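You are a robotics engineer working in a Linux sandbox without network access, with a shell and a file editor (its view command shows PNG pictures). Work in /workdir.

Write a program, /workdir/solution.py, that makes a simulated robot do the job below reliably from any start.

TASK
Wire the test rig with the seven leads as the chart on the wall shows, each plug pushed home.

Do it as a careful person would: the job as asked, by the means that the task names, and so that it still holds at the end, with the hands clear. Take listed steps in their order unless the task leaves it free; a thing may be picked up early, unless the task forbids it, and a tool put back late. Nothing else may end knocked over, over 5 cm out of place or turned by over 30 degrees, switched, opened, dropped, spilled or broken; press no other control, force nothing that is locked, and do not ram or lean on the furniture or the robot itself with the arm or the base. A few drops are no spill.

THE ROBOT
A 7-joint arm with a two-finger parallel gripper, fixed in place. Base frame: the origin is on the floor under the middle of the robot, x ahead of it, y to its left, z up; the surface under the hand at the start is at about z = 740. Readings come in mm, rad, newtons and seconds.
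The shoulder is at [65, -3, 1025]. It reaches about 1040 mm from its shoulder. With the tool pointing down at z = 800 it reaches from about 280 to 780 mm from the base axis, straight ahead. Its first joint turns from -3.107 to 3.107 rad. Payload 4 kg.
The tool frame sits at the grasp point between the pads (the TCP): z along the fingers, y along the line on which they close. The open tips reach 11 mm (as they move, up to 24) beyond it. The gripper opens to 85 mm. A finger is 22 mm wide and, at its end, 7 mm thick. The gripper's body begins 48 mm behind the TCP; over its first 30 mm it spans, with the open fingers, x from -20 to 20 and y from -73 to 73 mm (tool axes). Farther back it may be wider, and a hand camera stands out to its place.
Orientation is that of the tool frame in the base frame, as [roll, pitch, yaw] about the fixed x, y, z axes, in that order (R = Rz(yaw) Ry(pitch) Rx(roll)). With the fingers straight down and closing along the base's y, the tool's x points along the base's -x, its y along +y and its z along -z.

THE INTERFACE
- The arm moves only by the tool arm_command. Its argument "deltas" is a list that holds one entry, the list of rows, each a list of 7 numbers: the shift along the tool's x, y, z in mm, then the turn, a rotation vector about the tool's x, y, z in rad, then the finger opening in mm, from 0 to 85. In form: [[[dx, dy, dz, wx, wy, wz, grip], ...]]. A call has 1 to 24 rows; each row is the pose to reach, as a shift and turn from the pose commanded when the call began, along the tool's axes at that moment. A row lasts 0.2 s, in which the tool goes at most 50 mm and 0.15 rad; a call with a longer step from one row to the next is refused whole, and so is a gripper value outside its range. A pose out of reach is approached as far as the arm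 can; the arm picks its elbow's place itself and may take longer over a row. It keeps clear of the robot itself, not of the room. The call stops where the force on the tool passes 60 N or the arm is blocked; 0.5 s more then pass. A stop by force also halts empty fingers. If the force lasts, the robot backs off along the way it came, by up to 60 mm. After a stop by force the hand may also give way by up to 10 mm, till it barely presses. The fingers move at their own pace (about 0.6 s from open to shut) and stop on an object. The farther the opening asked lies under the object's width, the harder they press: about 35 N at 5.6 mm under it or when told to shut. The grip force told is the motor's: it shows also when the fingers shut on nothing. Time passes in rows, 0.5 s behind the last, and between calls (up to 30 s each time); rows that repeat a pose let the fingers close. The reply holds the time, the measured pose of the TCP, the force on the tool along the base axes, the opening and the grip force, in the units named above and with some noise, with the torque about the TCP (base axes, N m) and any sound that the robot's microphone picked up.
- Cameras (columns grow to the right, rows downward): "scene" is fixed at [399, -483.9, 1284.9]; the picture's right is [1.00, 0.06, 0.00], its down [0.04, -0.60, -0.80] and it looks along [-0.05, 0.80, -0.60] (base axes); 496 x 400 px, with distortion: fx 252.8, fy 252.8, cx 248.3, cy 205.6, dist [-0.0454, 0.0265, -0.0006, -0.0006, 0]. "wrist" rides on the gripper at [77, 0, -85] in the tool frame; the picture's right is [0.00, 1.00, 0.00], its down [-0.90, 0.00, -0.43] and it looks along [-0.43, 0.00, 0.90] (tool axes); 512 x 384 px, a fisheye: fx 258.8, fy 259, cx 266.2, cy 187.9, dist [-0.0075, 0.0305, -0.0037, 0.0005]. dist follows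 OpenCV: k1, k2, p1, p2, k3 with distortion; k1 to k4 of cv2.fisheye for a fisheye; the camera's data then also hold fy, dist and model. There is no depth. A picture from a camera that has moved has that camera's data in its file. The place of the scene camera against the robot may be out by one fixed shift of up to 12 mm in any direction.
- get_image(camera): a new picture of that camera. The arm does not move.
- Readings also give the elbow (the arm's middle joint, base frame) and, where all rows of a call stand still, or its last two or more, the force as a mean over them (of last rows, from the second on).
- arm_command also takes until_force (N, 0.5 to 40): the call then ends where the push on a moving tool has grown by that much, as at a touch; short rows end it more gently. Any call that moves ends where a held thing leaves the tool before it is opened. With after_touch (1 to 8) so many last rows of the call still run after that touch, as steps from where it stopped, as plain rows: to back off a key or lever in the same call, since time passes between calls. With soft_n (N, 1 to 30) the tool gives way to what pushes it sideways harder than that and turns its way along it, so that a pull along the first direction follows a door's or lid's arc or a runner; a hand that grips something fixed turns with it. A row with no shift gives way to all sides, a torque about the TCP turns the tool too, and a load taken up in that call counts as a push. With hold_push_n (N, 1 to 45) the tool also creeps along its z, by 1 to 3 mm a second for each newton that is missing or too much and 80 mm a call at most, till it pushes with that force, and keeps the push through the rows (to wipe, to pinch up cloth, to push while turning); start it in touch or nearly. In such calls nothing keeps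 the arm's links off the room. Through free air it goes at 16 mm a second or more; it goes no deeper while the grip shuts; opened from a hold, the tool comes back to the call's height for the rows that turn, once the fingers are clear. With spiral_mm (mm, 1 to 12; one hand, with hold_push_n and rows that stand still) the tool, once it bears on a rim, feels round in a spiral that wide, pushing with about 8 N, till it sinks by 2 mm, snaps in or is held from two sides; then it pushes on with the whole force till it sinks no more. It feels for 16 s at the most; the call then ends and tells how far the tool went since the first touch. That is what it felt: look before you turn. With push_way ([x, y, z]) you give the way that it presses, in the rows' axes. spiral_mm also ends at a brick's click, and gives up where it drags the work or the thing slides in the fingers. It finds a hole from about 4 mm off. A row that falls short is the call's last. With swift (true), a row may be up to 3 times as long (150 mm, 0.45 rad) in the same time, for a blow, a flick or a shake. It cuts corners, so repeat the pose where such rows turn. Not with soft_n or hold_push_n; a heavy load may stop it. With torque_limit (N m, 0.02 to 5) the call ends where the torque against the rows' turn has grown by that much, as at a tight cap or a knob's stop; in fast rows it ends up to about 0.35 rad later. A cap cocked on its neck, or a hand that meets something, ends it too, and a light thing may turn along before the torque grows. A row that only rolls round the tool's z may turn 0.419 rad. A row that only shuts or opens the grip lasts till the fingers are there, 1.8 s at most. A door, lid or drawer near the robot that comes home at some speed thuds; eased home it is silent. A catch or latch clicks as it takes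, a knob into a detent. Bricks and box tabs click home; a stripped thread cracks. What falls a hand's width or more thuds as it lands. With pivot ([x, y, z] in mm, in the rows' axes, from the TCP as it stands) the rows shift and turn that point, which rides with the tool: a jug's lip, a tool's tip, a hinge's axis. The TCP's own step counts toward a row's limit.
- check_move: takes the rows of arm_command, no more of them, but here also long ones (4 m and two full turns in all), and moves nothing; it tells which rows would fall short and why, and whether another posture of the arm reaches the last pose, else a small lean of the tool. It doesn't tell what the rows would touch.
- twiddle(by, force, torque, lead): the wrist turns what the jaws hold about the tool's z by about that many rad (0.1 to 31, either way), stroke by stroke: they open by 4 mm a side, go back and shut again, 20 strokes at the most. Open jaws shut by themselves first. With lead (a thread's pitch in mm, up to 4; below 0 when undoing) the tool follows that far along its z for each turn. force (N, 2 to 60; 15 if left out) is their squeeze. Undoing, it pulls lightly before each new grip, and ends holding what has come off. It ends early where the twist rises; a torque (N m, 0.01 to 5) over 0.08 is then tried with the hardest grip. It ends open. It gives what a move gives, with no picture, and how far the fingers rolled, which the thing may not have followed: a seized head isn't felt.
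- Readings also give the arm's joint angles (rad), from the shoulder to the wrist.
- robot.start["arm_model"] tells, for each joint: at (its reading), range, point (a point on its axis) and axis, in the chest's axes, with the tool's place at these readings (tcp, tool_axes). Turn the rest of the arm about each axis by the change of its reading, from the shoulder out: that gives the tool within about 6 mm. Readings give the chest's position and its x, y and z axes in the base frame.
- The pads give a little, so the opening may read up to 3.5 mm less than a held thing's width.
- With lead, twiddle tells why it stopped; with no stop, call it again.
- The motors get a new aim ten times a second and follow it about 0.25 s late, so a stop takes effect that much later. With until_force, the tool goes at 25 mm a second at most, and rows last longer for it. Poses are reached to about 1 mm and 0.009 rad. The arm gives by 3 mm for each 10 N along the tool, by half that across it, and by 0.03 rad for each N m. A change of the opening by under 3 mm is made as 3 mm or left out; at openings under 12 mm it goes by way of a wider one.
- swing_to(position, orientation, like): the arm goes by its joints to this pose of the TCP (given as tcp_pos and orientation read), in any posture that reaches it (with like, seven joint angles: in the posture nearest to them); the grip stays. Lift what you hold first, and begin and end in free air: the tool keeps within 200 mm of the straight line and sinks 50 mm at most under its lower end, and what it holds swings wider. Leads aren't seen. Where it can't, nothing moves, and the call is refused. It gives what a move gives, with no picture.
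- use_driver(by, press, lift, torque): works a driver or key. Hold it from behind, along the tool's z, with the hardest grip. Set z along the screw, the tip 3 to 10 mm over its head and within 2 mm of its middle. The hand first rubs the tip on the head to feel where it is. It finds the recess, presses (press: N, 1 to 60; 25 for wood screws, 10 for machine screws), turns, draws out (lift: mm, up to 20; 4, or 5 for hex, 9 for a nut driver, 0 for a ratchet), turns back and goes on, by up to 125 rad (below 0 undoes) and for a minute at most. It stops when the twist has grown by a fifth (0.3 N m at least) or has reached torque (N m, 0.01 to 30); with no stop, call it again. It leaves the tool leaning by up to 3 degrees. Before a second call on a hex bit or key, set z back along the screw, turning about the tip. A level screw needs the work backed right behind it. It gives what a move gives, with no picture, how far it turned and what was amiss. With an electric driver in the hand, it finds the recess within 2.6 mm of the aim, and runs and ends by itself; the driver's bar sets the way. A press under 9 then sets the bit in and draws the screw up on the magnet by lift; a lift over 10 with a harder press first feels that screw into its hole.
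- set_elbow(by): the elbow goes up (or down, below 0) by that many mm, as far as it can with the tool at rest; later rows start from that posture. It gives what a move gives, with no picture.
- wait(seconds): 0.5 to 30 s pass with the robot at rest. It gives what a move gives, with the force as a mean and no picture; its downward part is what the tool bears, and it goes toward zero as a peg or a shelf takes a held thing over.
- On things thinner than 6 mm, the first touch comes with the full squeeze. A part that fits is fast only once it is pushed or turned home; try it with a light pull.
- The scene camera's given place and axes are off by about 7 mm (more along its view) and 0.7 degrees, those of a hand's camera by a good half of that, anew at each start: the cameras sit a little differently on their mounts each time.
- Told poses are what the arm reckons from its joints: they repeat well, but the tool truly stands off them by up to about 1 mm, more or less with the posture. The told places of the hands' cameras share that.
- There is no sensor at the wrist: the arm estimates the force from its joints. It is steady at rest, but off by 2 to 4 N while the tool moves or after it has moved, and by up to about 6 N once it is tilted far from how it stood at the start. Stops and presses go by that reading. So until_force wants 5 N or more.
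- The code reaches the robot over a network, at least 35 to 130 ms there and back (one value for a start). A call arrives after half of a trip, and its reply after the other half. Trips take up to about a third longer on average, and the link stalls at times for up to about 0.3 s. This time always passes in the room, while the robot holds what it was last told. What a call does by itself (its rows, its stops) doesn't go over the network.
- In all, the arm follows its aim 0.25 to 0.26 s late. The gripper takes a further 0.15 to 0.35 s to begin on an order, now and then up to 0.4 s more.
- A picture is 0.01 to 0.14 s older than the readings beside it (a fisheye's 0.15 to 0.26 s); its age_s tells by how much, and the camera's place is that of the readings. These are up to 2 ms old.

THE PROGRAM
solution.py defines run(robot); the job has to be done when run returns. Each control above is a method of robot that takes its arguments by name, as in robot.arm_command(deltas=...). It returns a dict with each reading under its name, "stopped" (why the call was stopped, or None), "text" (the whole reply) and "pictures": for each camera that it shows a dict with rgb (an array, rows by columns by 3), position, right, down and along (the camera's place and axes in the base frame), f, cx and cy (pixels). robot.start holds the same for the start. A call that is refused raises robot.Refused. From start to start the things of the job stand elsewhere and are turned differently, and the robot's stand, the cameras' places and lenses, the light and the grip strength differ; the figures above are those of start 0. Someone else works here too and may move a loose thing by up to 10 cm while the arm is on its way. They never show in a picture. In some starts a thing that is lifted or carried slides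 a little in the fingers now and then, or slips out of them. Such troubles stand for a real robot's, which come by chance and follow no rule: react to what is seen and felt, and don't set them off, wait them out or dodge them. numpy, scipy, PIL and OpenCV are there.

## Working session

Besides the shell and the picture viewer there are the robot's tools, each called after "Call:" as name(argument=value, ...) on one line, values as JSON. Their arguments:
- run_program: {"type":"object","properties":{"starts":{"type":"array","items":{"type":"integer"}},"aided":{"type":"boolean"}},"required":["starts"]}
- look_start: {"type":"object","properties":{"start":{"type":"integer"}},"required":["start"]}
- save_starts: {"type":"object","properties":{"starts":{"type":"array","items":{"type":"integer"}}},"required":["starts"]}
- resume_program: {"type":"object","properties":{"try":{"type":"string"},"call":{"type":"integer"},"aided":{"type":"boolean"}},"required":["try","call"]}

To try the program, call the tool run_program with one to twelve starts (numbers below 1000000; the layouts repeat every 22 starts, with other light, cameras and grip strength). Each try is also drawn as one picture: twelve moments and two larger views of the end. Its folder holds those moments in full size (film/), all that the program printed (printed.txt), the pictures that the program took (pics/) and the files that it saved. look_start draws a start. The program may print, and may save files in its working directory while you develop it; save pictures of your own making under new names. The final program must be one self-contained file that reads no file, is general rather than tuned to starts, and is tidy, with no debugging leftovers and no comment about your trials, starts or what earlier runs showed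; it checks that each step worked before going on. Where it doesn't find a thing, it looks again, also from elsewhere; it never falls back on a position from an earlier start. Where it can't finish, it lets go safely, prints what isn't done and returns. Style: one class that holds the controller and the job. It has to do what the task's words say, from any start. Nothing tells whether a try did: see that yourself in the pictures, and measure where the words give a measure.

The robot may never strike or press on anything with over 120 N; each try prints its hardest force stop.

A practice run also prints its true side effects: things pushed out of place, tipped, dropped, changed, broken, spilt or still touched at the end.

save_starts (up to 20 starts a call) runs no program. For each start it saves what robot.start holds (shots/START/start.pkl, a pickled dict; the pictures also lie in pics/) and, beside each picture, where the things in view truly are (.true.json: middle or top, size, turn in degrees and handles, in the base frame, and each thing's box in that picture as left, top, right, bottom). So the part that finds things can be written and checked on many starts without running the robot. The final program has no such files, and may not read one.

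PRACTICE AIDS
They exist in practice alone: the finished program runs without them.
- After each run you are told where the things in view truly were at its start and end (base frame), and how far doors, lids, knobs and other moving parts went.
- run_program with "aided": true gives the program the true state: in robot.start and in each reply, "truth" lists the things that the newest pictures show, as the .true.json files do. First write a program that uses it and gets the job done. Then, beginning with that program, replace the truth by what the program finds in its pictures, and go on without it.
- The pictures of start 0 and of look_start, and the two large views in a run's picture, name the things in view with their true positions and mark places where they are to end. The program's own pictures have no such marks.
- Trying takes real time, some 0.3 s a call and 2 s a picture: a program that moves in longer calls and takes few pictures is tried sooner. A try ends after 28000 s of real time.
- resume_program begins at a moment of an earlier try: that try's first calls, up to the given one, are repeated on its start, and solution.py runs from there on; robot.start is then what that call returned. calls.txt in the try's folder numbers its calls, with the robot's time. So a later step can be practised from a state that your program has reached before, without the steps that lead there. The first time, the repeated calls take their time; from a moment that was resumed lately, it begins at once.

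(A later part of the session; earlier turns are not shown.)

View /workdir/v/s0.png

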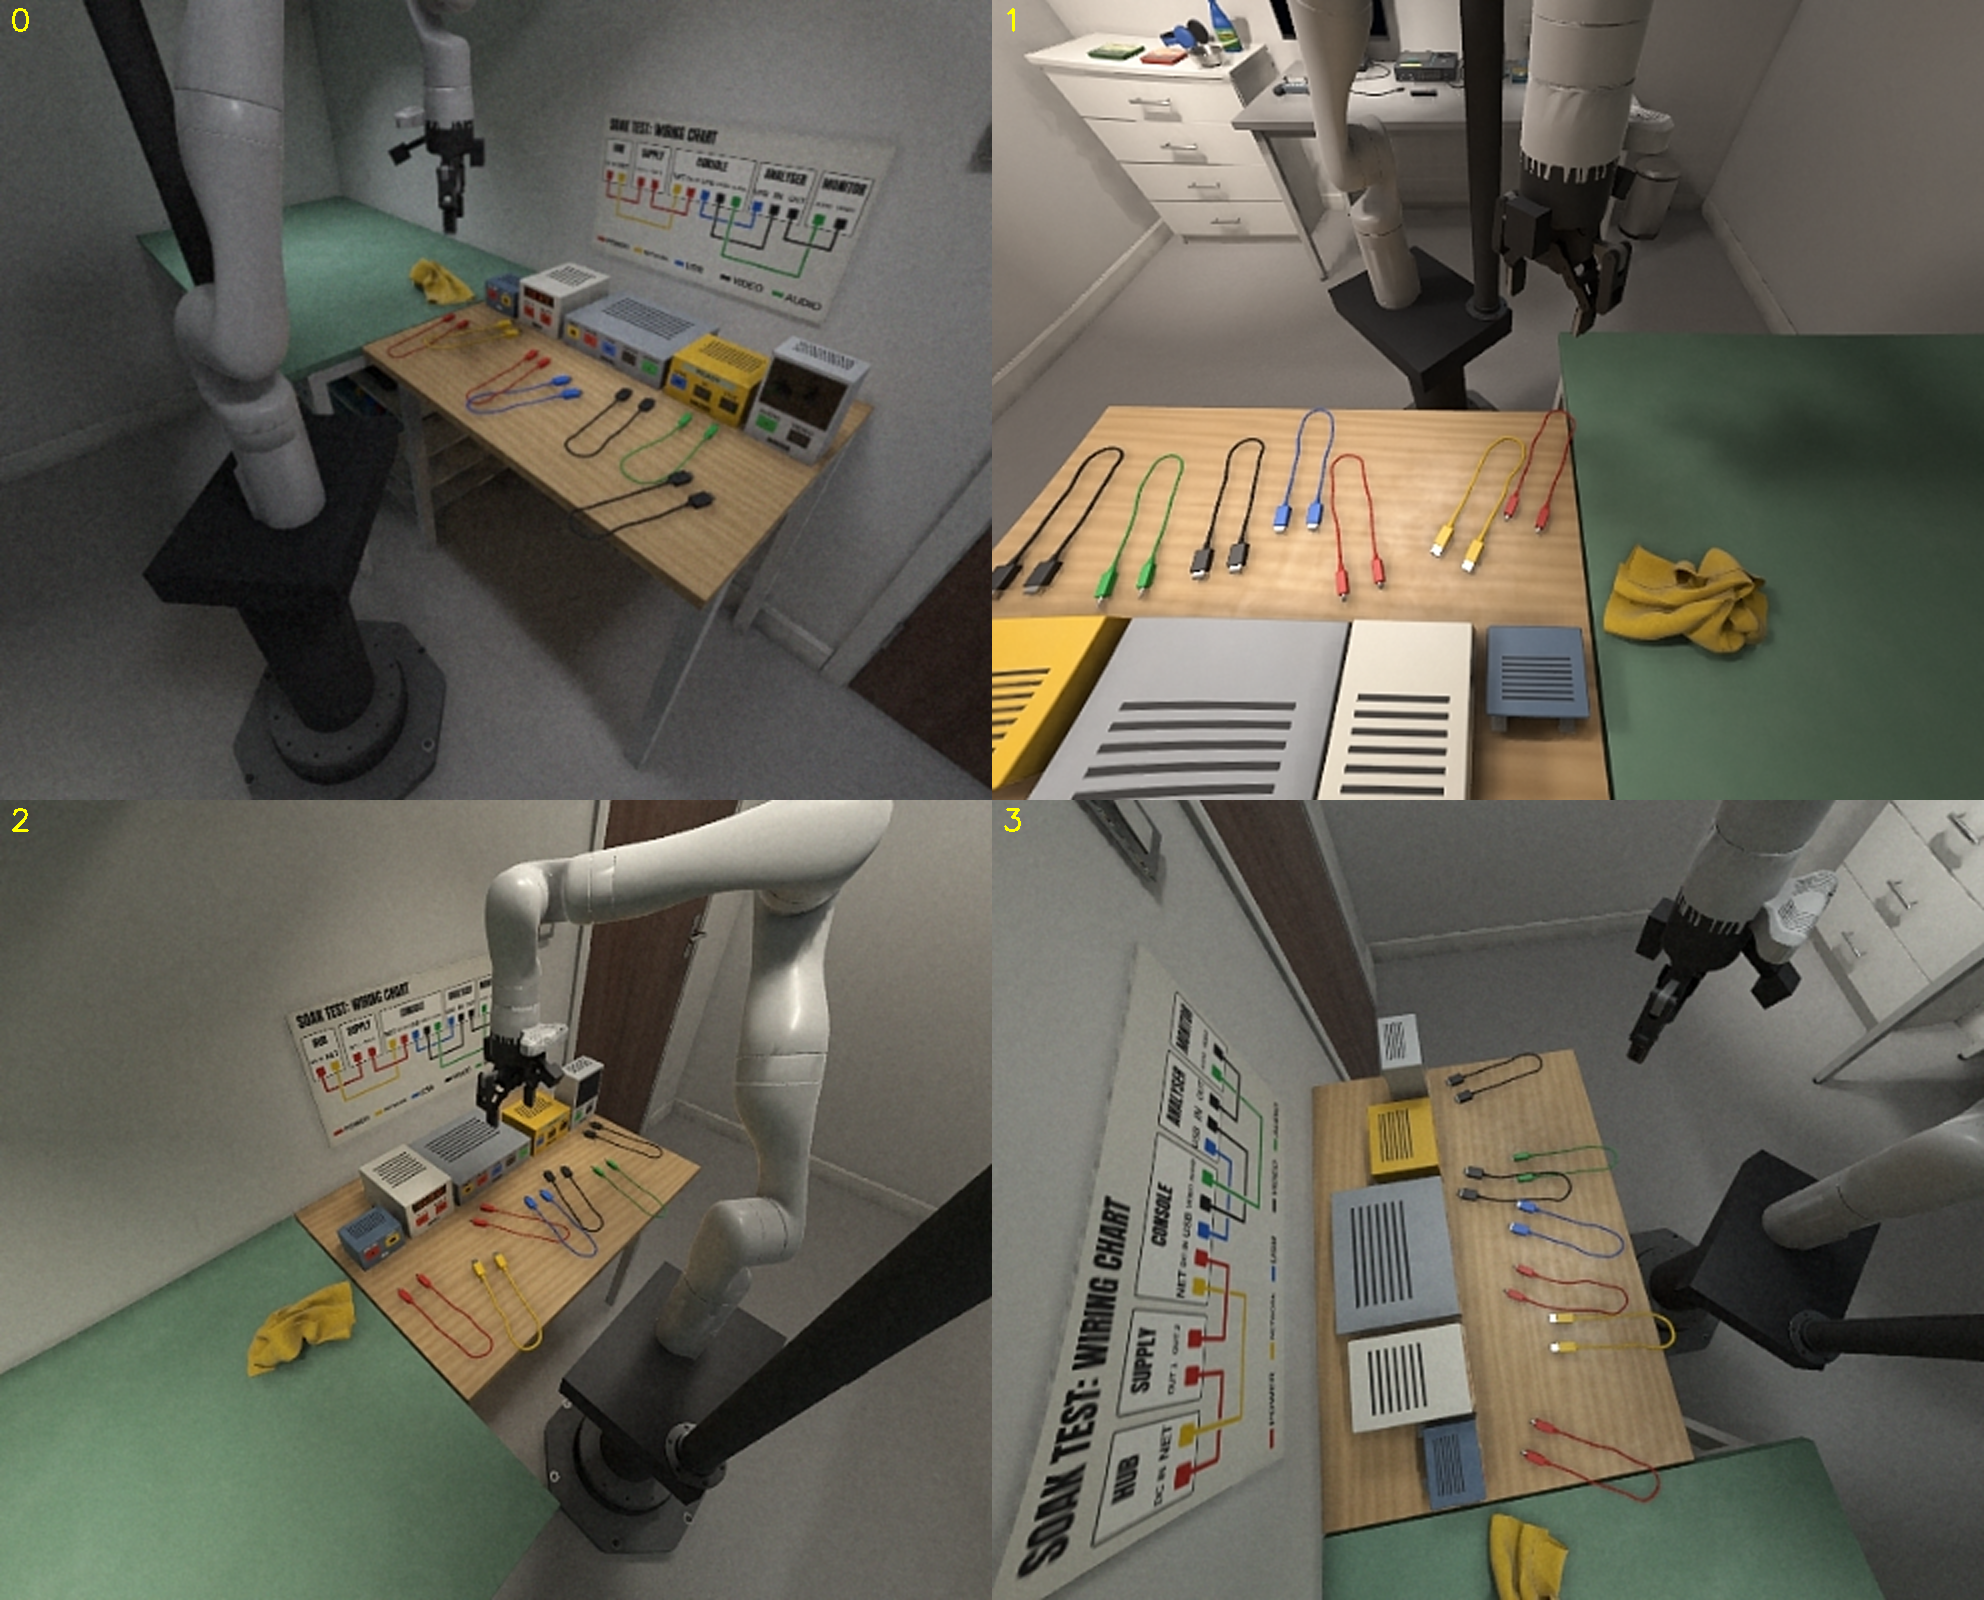

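View /workdir/v/w0.png

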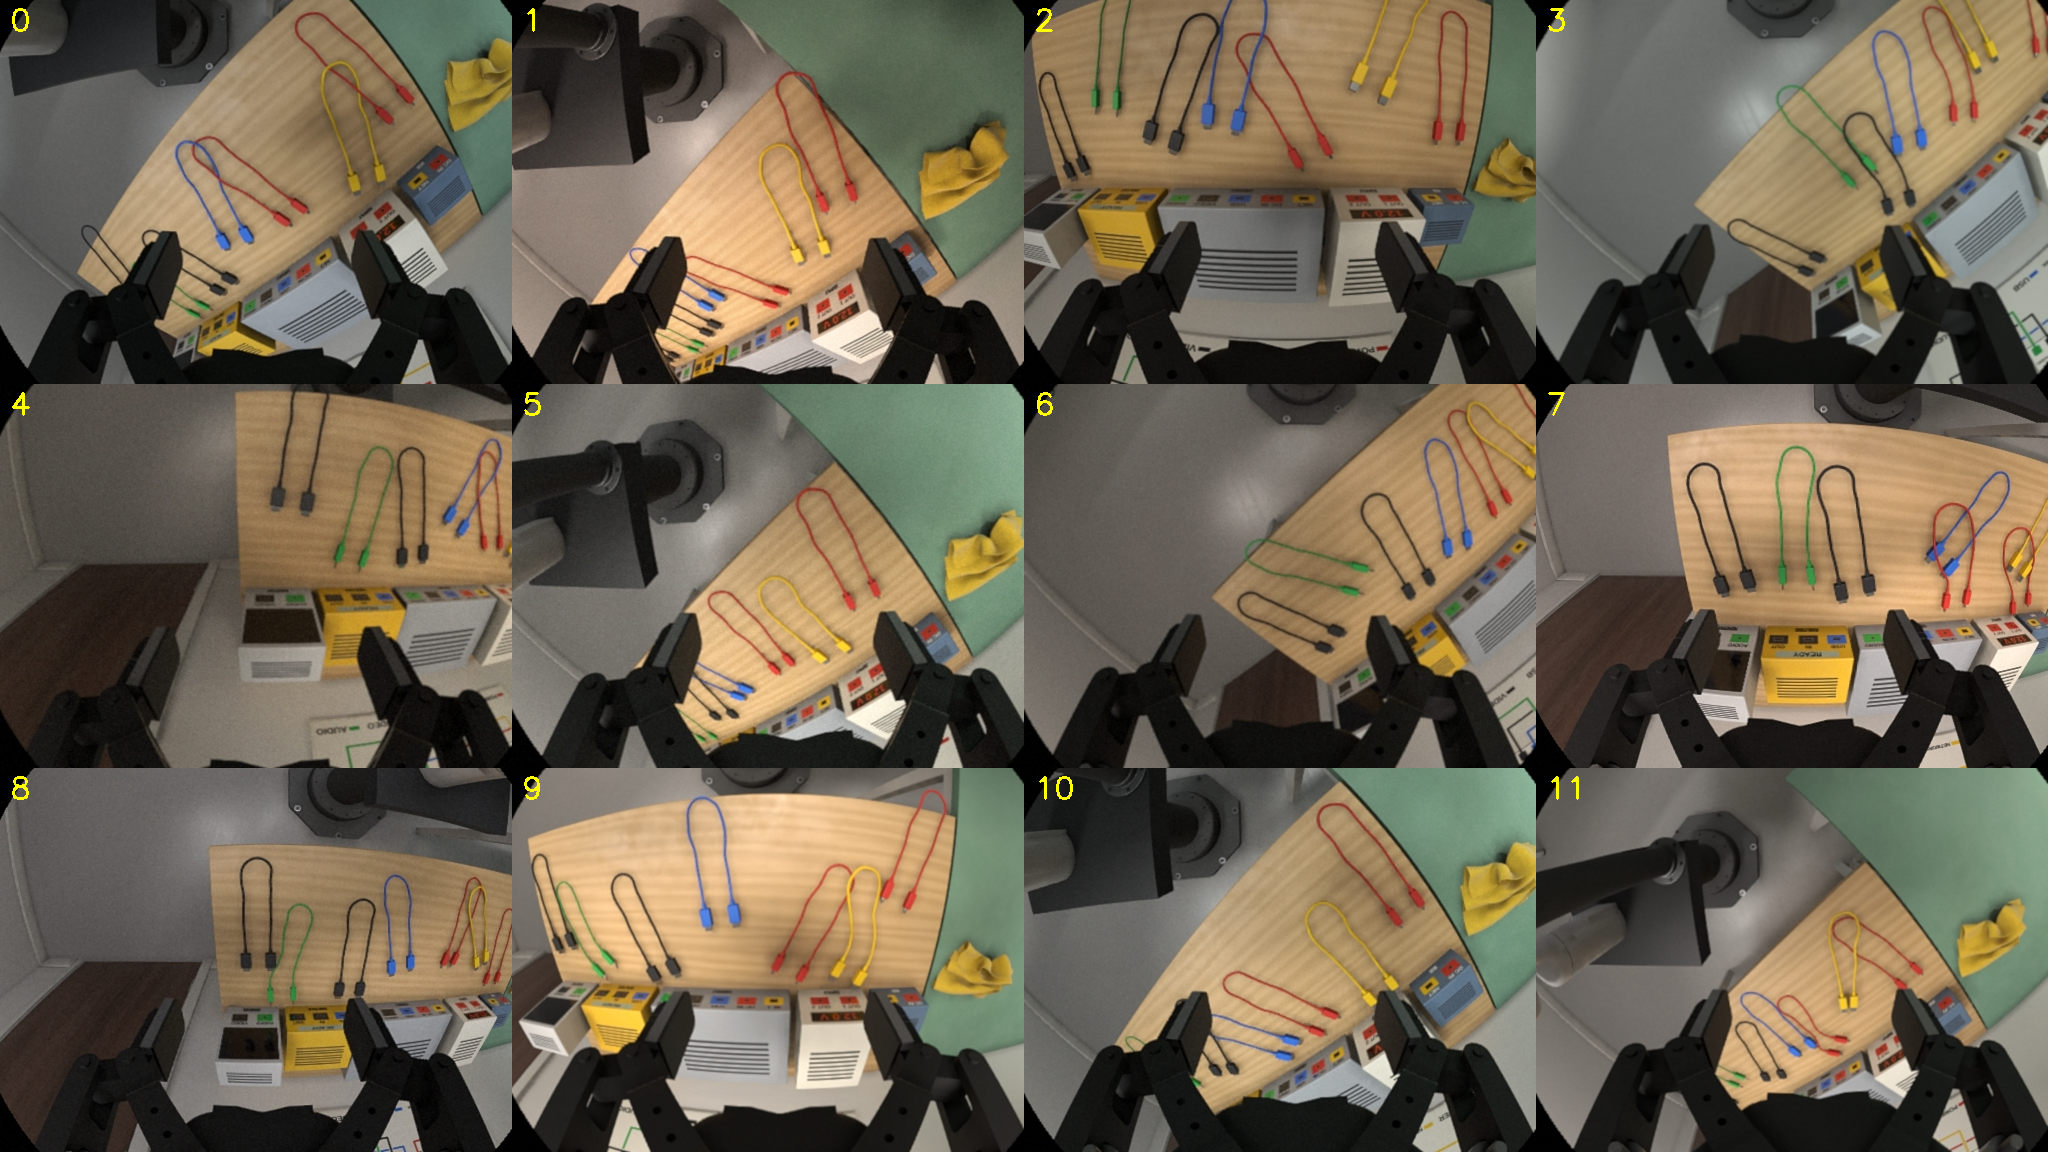

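View /workdir/v/w1.png

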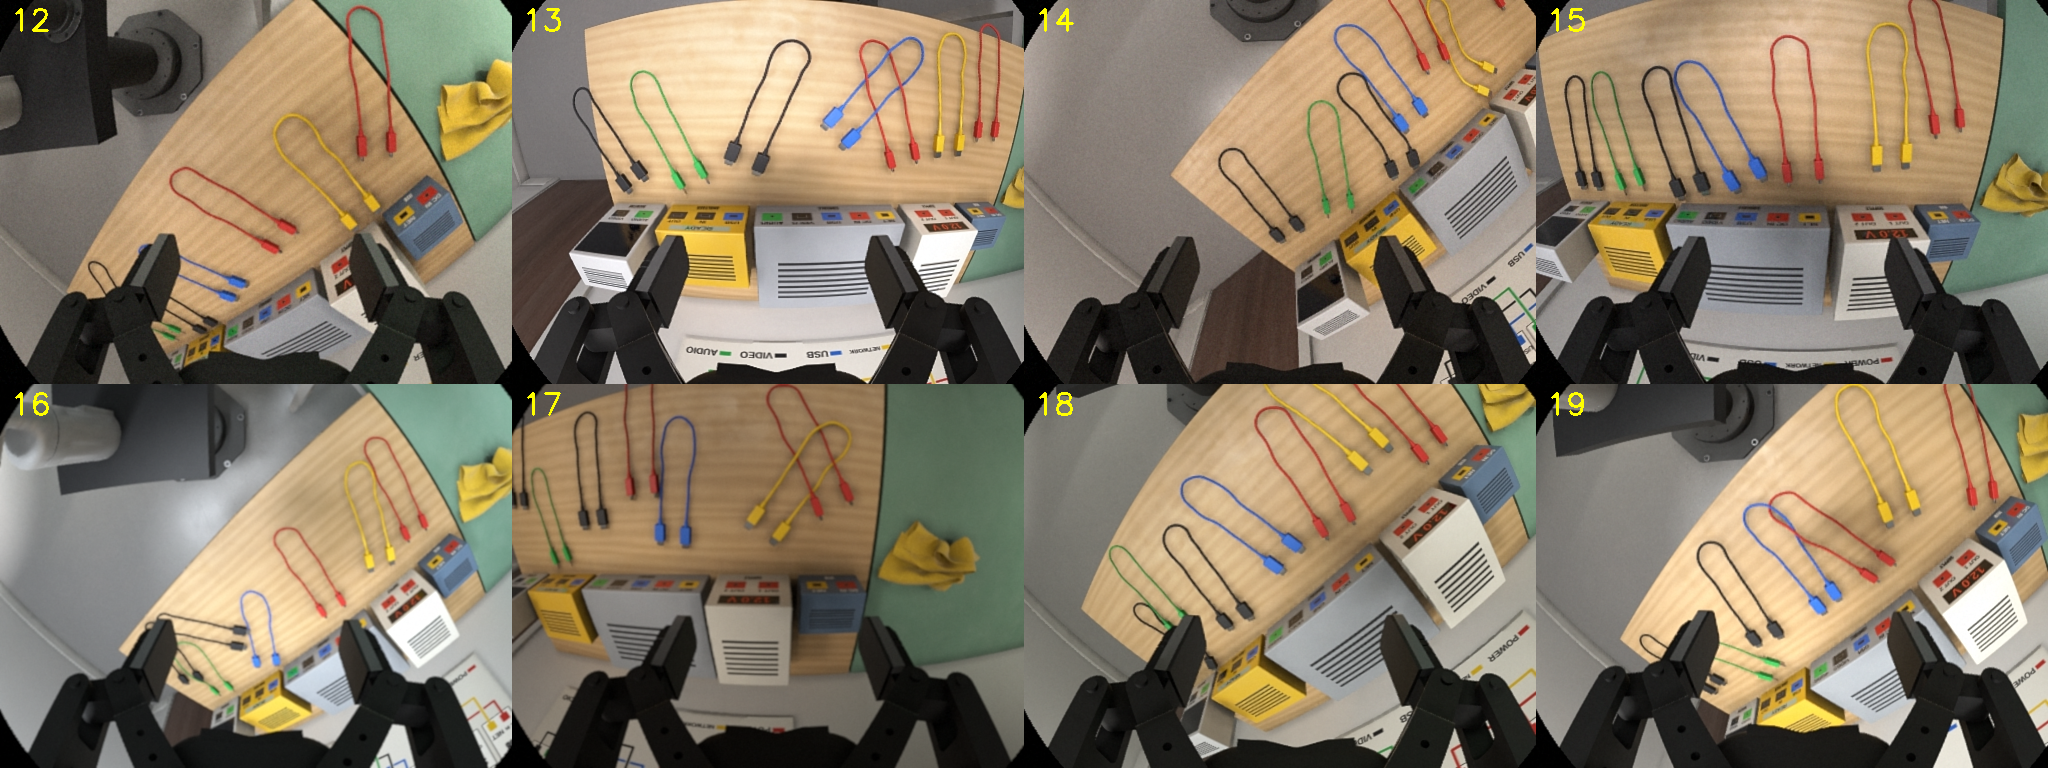

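View /workdir/v/s1.png

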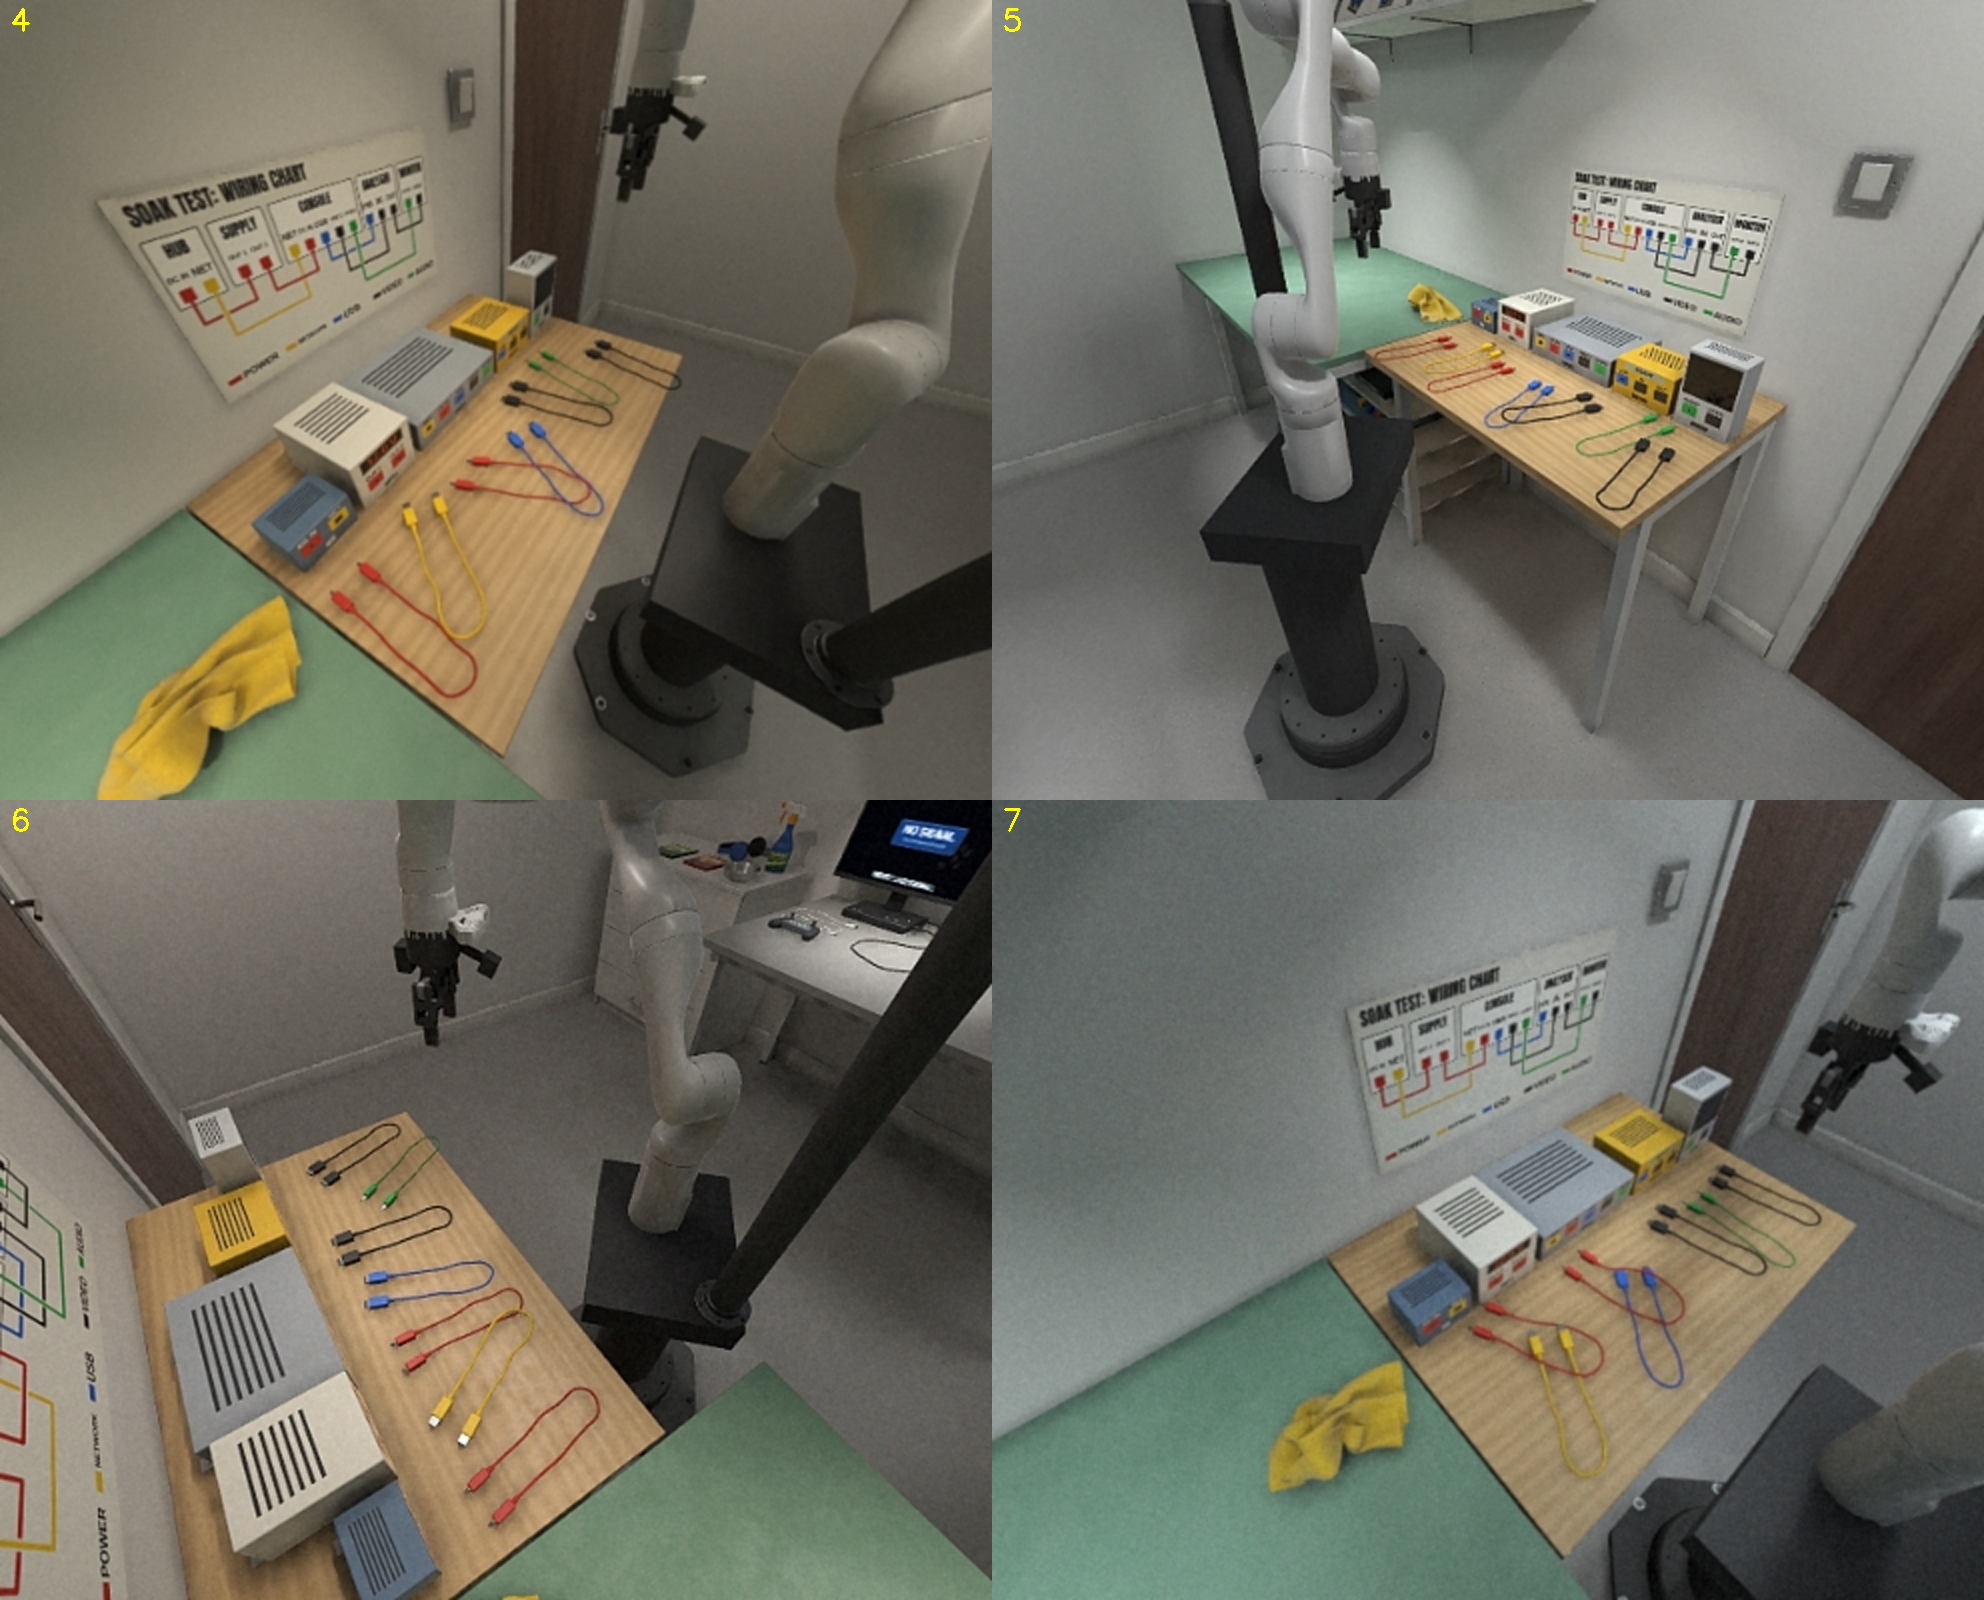

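Call:
save_starts(starts=[20,21,22,23,24,25,26,27])

```text
shots/20: start.pkl, pics/000_scene.true.json, pics/000_wrist.true.json
shots/21: start.pkl, pics/000_scene.true.json, pics/000_wrist.true.json
shots/22: start.pkl, pics/000_scene.true.json, pics/000_wrist.true.json
shots/23: start.pkl, pics/000_scene.true.json, pics/000_wrist.true.json
shots/24: start.pkl, pics/000_scene.true.json, pics/000_wrist.true.json
shots/25: start.pkl, pics/000_scene.true.json, pics/000_wrist.true.json
shots/26: start.pkl, pics/000_scene.true.json, pics/000_wrist.true.json
shots/27: start.pkl, pics/000_scene.true.json, pics/000_wrist.true.json
```

```bash
cd /workdir; python3 -c "
import json,glob,collections
names=collections.Counter()
for s in range(28):
    for c in ['scene','wrist']:
        t=json.load(open(f'shots/{s}/pics/000_{c}.true.json'))
        for x in t['things']:
            names[(x['name'],str(x.get('size')),tuple(x.keys()))]+=1
for k,v in names.items(): print(k,v)
for s in [1,23,7,22]:
    print(s)
    t=json.load(open(f'shots/{s}/pics/000_scene.true.json'))
    for x in t['things']:
        if 'plug' in x['name']: print('  ',x['name'],x['centre'],x['yaw'],x['tilt'])
"
python3 -c "
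import cv2, numpy as np
ims=[]
for s in range(8,24):
    a=cv2.imread(f'shots/{s}/pics/000_scene.png'); 
    b=np.zeros((400,496,3),np.uint8); b[:a.shape[0],:a.shape[1]]=a[:400,:496]
    cv2.putText(b,str(s),(10,30),0,1,(0,255,255),2)
    ims.append(b)
cv2.imwrite('v/a.png',np.vstack([np.hstack(ims[i*4:i*4+4]) for i in range(4)]))
"
```

```text
('red power lead', 'None', ('name', 'centre', 'corners', 'top_z', 'box')) 111
('red power plug', '[13.0, 13.0, 50.0]', ('name', 'centre', 'size', 'yaw', 'tilt', 'foot_top_z', 'box')) 201
('yellow network lead', 'None', ('name', 'centre', 'corners', 'top_z', 'box')) 56
('yellow network plug', '[16.0, 14.0, 53.0]', ('name', 'centre', 'size', 'yaw', 'tilt', 'foot_top_z', 'box')) 110
('blue usb lead', 'None', ('name', 'centre', 'corners', 'top_z', 'box')) 56
('blue usb plug', '[18.0, 12.0, 49.0]', ('name', 'centre', 'size', 'yaw', 'tilt', 'foot_top_z', 'box')) 111
('black video lead', 'None', ('name', 'centre', 'corners', 'top_z', 'box')) 56
('black video plug', '[21.0, 12.0, 49.0]', ('name', 'centre', 'size', 'yaw', 'tilt', 'foot_top_z', 'box')) 112
('green audio lead', 'None', ('name', 'centre', 'corners', 'top_z', 'box')) 54
('red power plug', '[13.0, 13.0, 50.0]', ('name', 'centre', 'size', 'yaw', 'tilt', 'foot_top_z')) 23
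('yellow network plug', '[16.0, 14.0, 53.0]', ('name', 'centre', 'size', 'yaw', 'tilt', 'foot_top_z')) 2
('green audio lead', 'None', ('name', 'centre', 'corners', 'top_z')) 2
('blue usb plug', '[18.0, 12.0, 49.0]', ('name', 'centre', 'size', 'yaw', 'tilt', 'foot_top_z')) 1
('red power lead', 'None', ('name', 'centre', 'corners', 'top_z')) 1
1
   red power plug [206.0, 561.0, 746.0] -66.0 90
   red power plug [225.0, 517.0, 746.0] -66.0 90
   yellow network plug [311.0, 528.0, 747.0] -69.0 90
   yellow network plug [328.0, 483.0, 747.0] -69.0 90
   red power plug [421.0, 455.0, 746.0] -26.0 90
   red power plug [465.0, 434.0, 746.0] -26.0 90
   blue usb plug [444.0, 324.0, 746.0] -39.0 90
   blue usb plug [481.0, 294.0, 746.0] -39.0 90
   black video plug [552.0, 301.0, 746.0] -34.0 90
   black video plug [592.0, 274.0, 746.0] -34.0 90
23
   red power plug [206.0, 561.0, 746.0] -66.0 90
   red power plug [225.0, 517.0, 746.0] -66.0 90
   yellow network plug [311.0, 528.0, 747.0] -69.0 90
   yellow network plug [328.0, 483.0, 747.0] -69.0 90
   red power plug [421.0, 455.0, 746.0] -26.0 90
   red power plug [465.0, 434.0, 746.0] -26.0 90
   blue usb plug [444.0, 324.0, 746.0] -39.0 90
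   blue usb plug [481.0, 294.0, 746.0] -39.0 90
   black video plug [552.0, 301.0, 746.0] -34.0 90
   black video plug [592.0, 274.0, 746.0] -34.0 90
7
   red power plug [541.0, 239.0, 746.0] -64.0 90
   red power plug [562.0, 196.0, 746.0] -64.0 90
   yellow network plug [471.0, 190.0, 747.0] -118.0 90
   yellow network plug [449.0, 148.0, 747.0] -118.0 90
   red power plug [528.0, 46.0, 746.0] -82.0 90
   red power plug [534.0, -2.0, 746.0] -82.0 90
   blue usb plug [465.0, -11.0, 746.0] -126.0 90
   blue usb plug [437.0, -49.0, 746.0] -126.0 90
   black video plug [496.0, -162.0, 746.0] -76.0 90
   black video plug [510.0, -207.0, 746.0] -76.0 90
22
   red power plug [207.0, 598.0, 746.0] -38.0 90
   red power plug [244.0, 564.0, 747.0] -36.0 87
   yellow network plug [341.0, 569.0, 747.0] -67.0 90
   yellow network plug [359.0, 525.0, 747.0] -67.0 90
   red power plug [403.0, 434.0, 746.0] -38.0 90
   red power plug [429.0, 405.0, 746.0] -39.0 90
   blue usb plug [461.0, 341.0, 746.0] -66.0 90
   blue usb plug [477.0, 298.0, 746.0] -71.0 90
   black video plug [576.0, 300.0, 746.0] -38.0 90
   black video plug [614.0, 270.0, 746.0] -38.0 90
```

View /workdir/v/a.png

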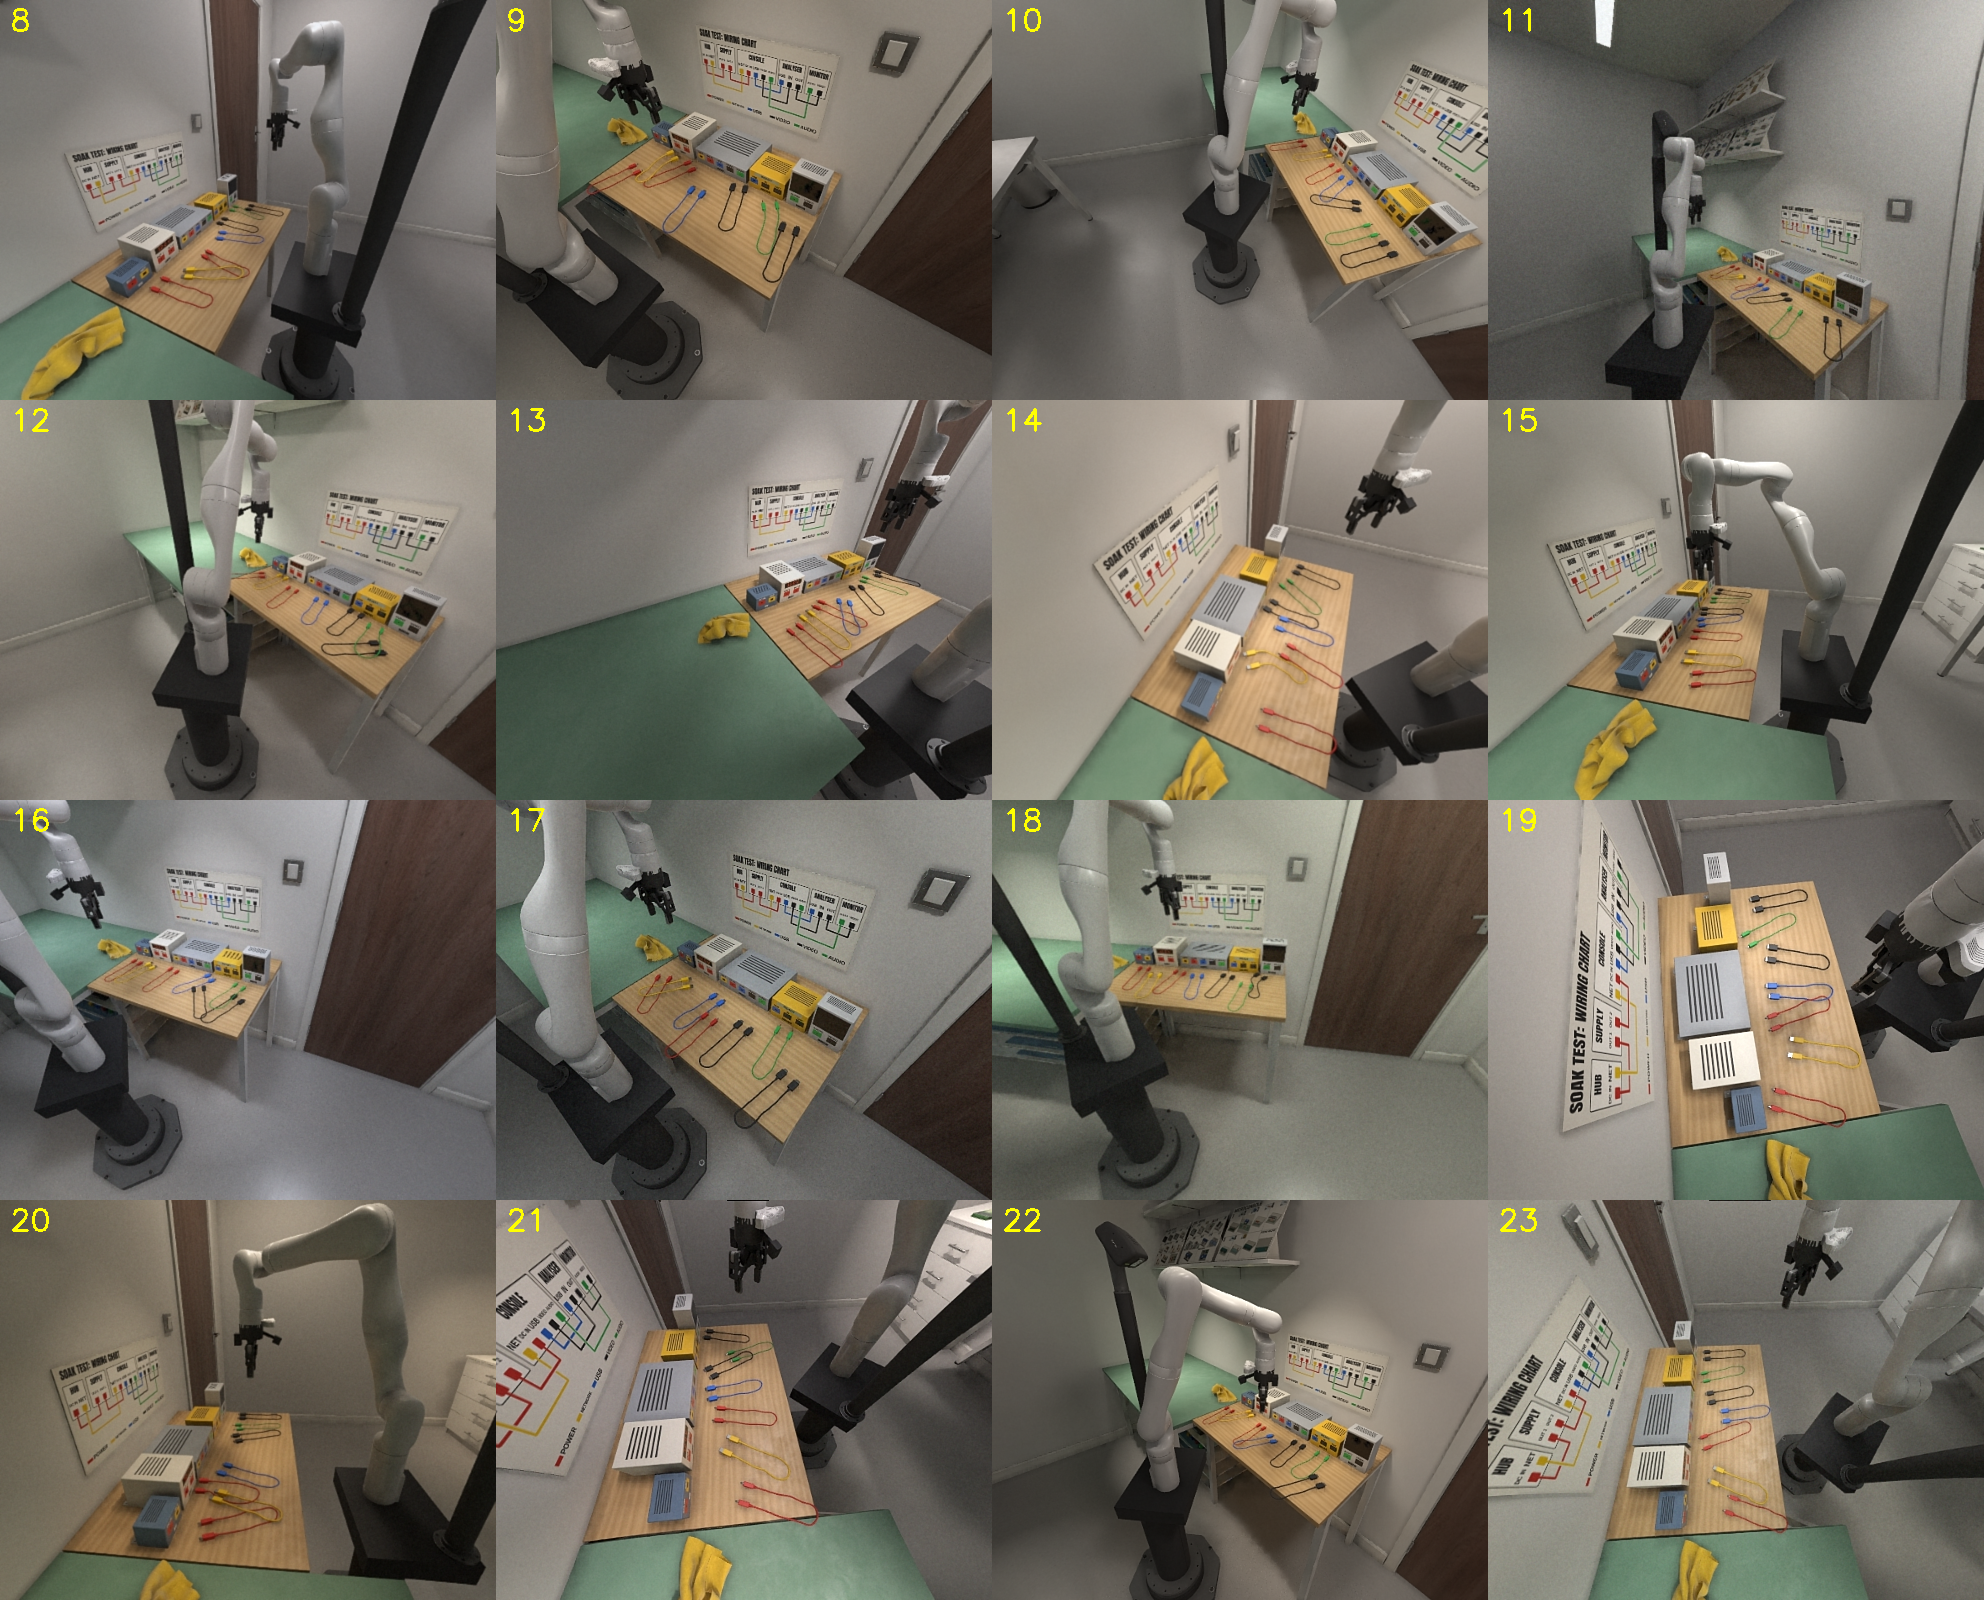

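```bash
cd /workdir; cat > solution.py <<'EOF'
import numpy as np, time, pickle, os, sys
from scipy.spatial.transform import Rotation as Rot
UP=np.array([0,0,1.])
def hand(psi,tilt):
    f=np.array([np.cos(psi),np.sin(psi),0]); 
    z=np.sin(tilt)*f-np.cos(tilt)*UP; x=np.cos(tilt)*f+np.sin(tilt)*UP
    return np.column_stack([x,np.cross(z,x),z])
class C:
    def __init__(s,robot):
        s.r=robot; s.last=robot.start
        s.p=np.array(s.last['tcp_pos']); s.R=Rot.from_euler('xyz',s.last['orientation']).as_matrix(); s.g=85
        s.log=[]
    def go(s,p,R,g=None,**kw):
        if g is not None: s.g=g
        d=s.R.T@(np.array(p)-s.p); w=Rot.from_matrix(s.R.T@R).as_rotvec()
        n=int(max(1,np.ceil(np.linalg.norm(d)/45),np.ceil(np.linalg.norm(w)/0.14)))
        rows=[[*(d*k/n),*(w*k/n),s.g] for k in range(1,n+1)]
        t=time.time()
        s.last=s.r.arm_command(deltas=[[list(map(float,r)) for r in rows]],**kw)
        print('go',n,round(time.time()-t,2),list(s.last.get('pictures',{}).keys()),s.last['text'].replace('\n',' | '))
        s.p=np.array(p,float); s.R=R
    def pic(s,cam='wrist'):
        t=time.time()
        r=s.r.get_image(camera=cam)
        print('pic',round(time.time()-t,2),r['text'].replace('\n',' | '),list(r.keys()))
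        s.log.append(r)
def run(robot):
    print(os.getcwd(), os.path.exists('/workdir/shots'), sys.path)
    c=C(robot)
    R=hand(0,0)
    r=robot.swing_to(position=[450,0,1000],orientation=list(Rot.from_matrix(R).as_euler('xyz')),like=[0,0.3,0,1.6,0,1.2,0])
    print(r['text'])
    c.p=np.array([450,0,1000.]); c.R=R
    c.pic()
    c.go([480,0,900],hand(0,np.radians(30)))
    c.pic()
    c.go([560,0,820],hand(0,np.radians(45)))
    c.pic(); c.pic('scene')
    c.go([560,0,820],hand(0,np.radians(45)),20)
    c.pic()
    c.go([560,200,820],hand(0,np.radians(45)),85)
    c.pic(); c.pic('scene')
    c.go([560,-200,820],hand(0,np.radians(45)),85)
    c.pic()
    c.go([560,-400,820],hand(0,np.radians(45)),85)
    c.pic(); c.pic('scene')
    pickle.dump(c.log,open('log.pkl','wb'))
EOF
python3 -c "
import json,numpy as np
for s in range(22):
    t=json.load(open(f'shots/{s}/pics/000_scene.true.json'))
    P=np.array([x['centre']+[x['yaw']+90] for x in t['things'] if 'plug' in x['name']])
    print(s,np.round(np.hypot(P[:,0],P[:,1])).astype(int),P[:,3].astype(int))
"
```

```text
0 [633 615 663 636 592 590 573 562 649 671] [52 54 23 23 52 51 24 19 52 52]
1 [598 564 613 584 620 636 550 564 629 652] [24 24 21 21 64 64 51 51 56 56]
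2 [569 546 454 423 518 535 477 473 526 523] [  3   3 -20 -20  29  28 -16  -9 -25 -25]
3 [656 619 528 514 586 562 567 556 670 668] [16 16 36 36 13 13 17 17 23 23]
4 [666 634 589 546 514 500 458 431 511 524] [ -3  -3 -35 -34  21  28 -28 -28  10  10]
5 [635 602 642 615 569 561 558 566 618 606] [31 31 45 45 33 34 55 61 28 27]
6 [581 573 534 550 546 546 570 567 612 628] [54 54 75 73 49 42 23 23 38 38]
7 [591 595 508 473 530 534 465 440 522 550] [ 26  26 -28 -28   8   8 -36 -36  14  14]
8 [618 596 517 518 482 478 475 490 553 565] [  3   3  21  28 -13 -10  14  14   0   0]
9 [561 523 657 624 616 586 490 495 595 620] [-19 -19 -23 -23 -26 -26   7   7  20  20]
10 [647 623 682 666 627 635 616 640 614 604] [43 43 42 42 62 62 69 70 16 18]
11 [680 662 584 565 623 640 572 564 608 595] [52 52  4 12 73 73 38 38 18 18]
12 [689 645 704 687 602 601 610 626 674 689] [10 10 44 44 56 56 63 63 48 48]
13 [481 466 479 472 481 496 469 443 550 552] [  7   7   6   6  23  24 -40 -39 -23 -23]
14 [564 542 586 607 492 478 538 542 617 615] [47 47 81 81 31 31 43 43 28 28]
15 [485 479 511 506 521 529 527 556 572 599] [17 17  7  7  7  7 26 26 13 13]
16 [674 649 644 612 625 614 671 654 552 590] [35 35 22 21 35 35  9  9 79 79]
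17 [530 527 542 503 419 422 511 503 485 499] [ 27  23 -36 -35   0   0  -9  -9  -2  -2]
18 [601 590 525 525 570 564 558 576 636 647] [47 47 51 51 32 32 51 51 31 31]
19 [711 676 584 558 609 609 589 594 596 596] [21 21 27 27 58 58 33 37 28 28]
20 [577 580 552 539 610 610 560 553 593 630] [ 20  22 -18 -14   2   1 -18 -18  24  23]
21 [639 597 593 554 573 554 575 579 567 595] [23 23 15 15 35 35 54 54 74 74]
```

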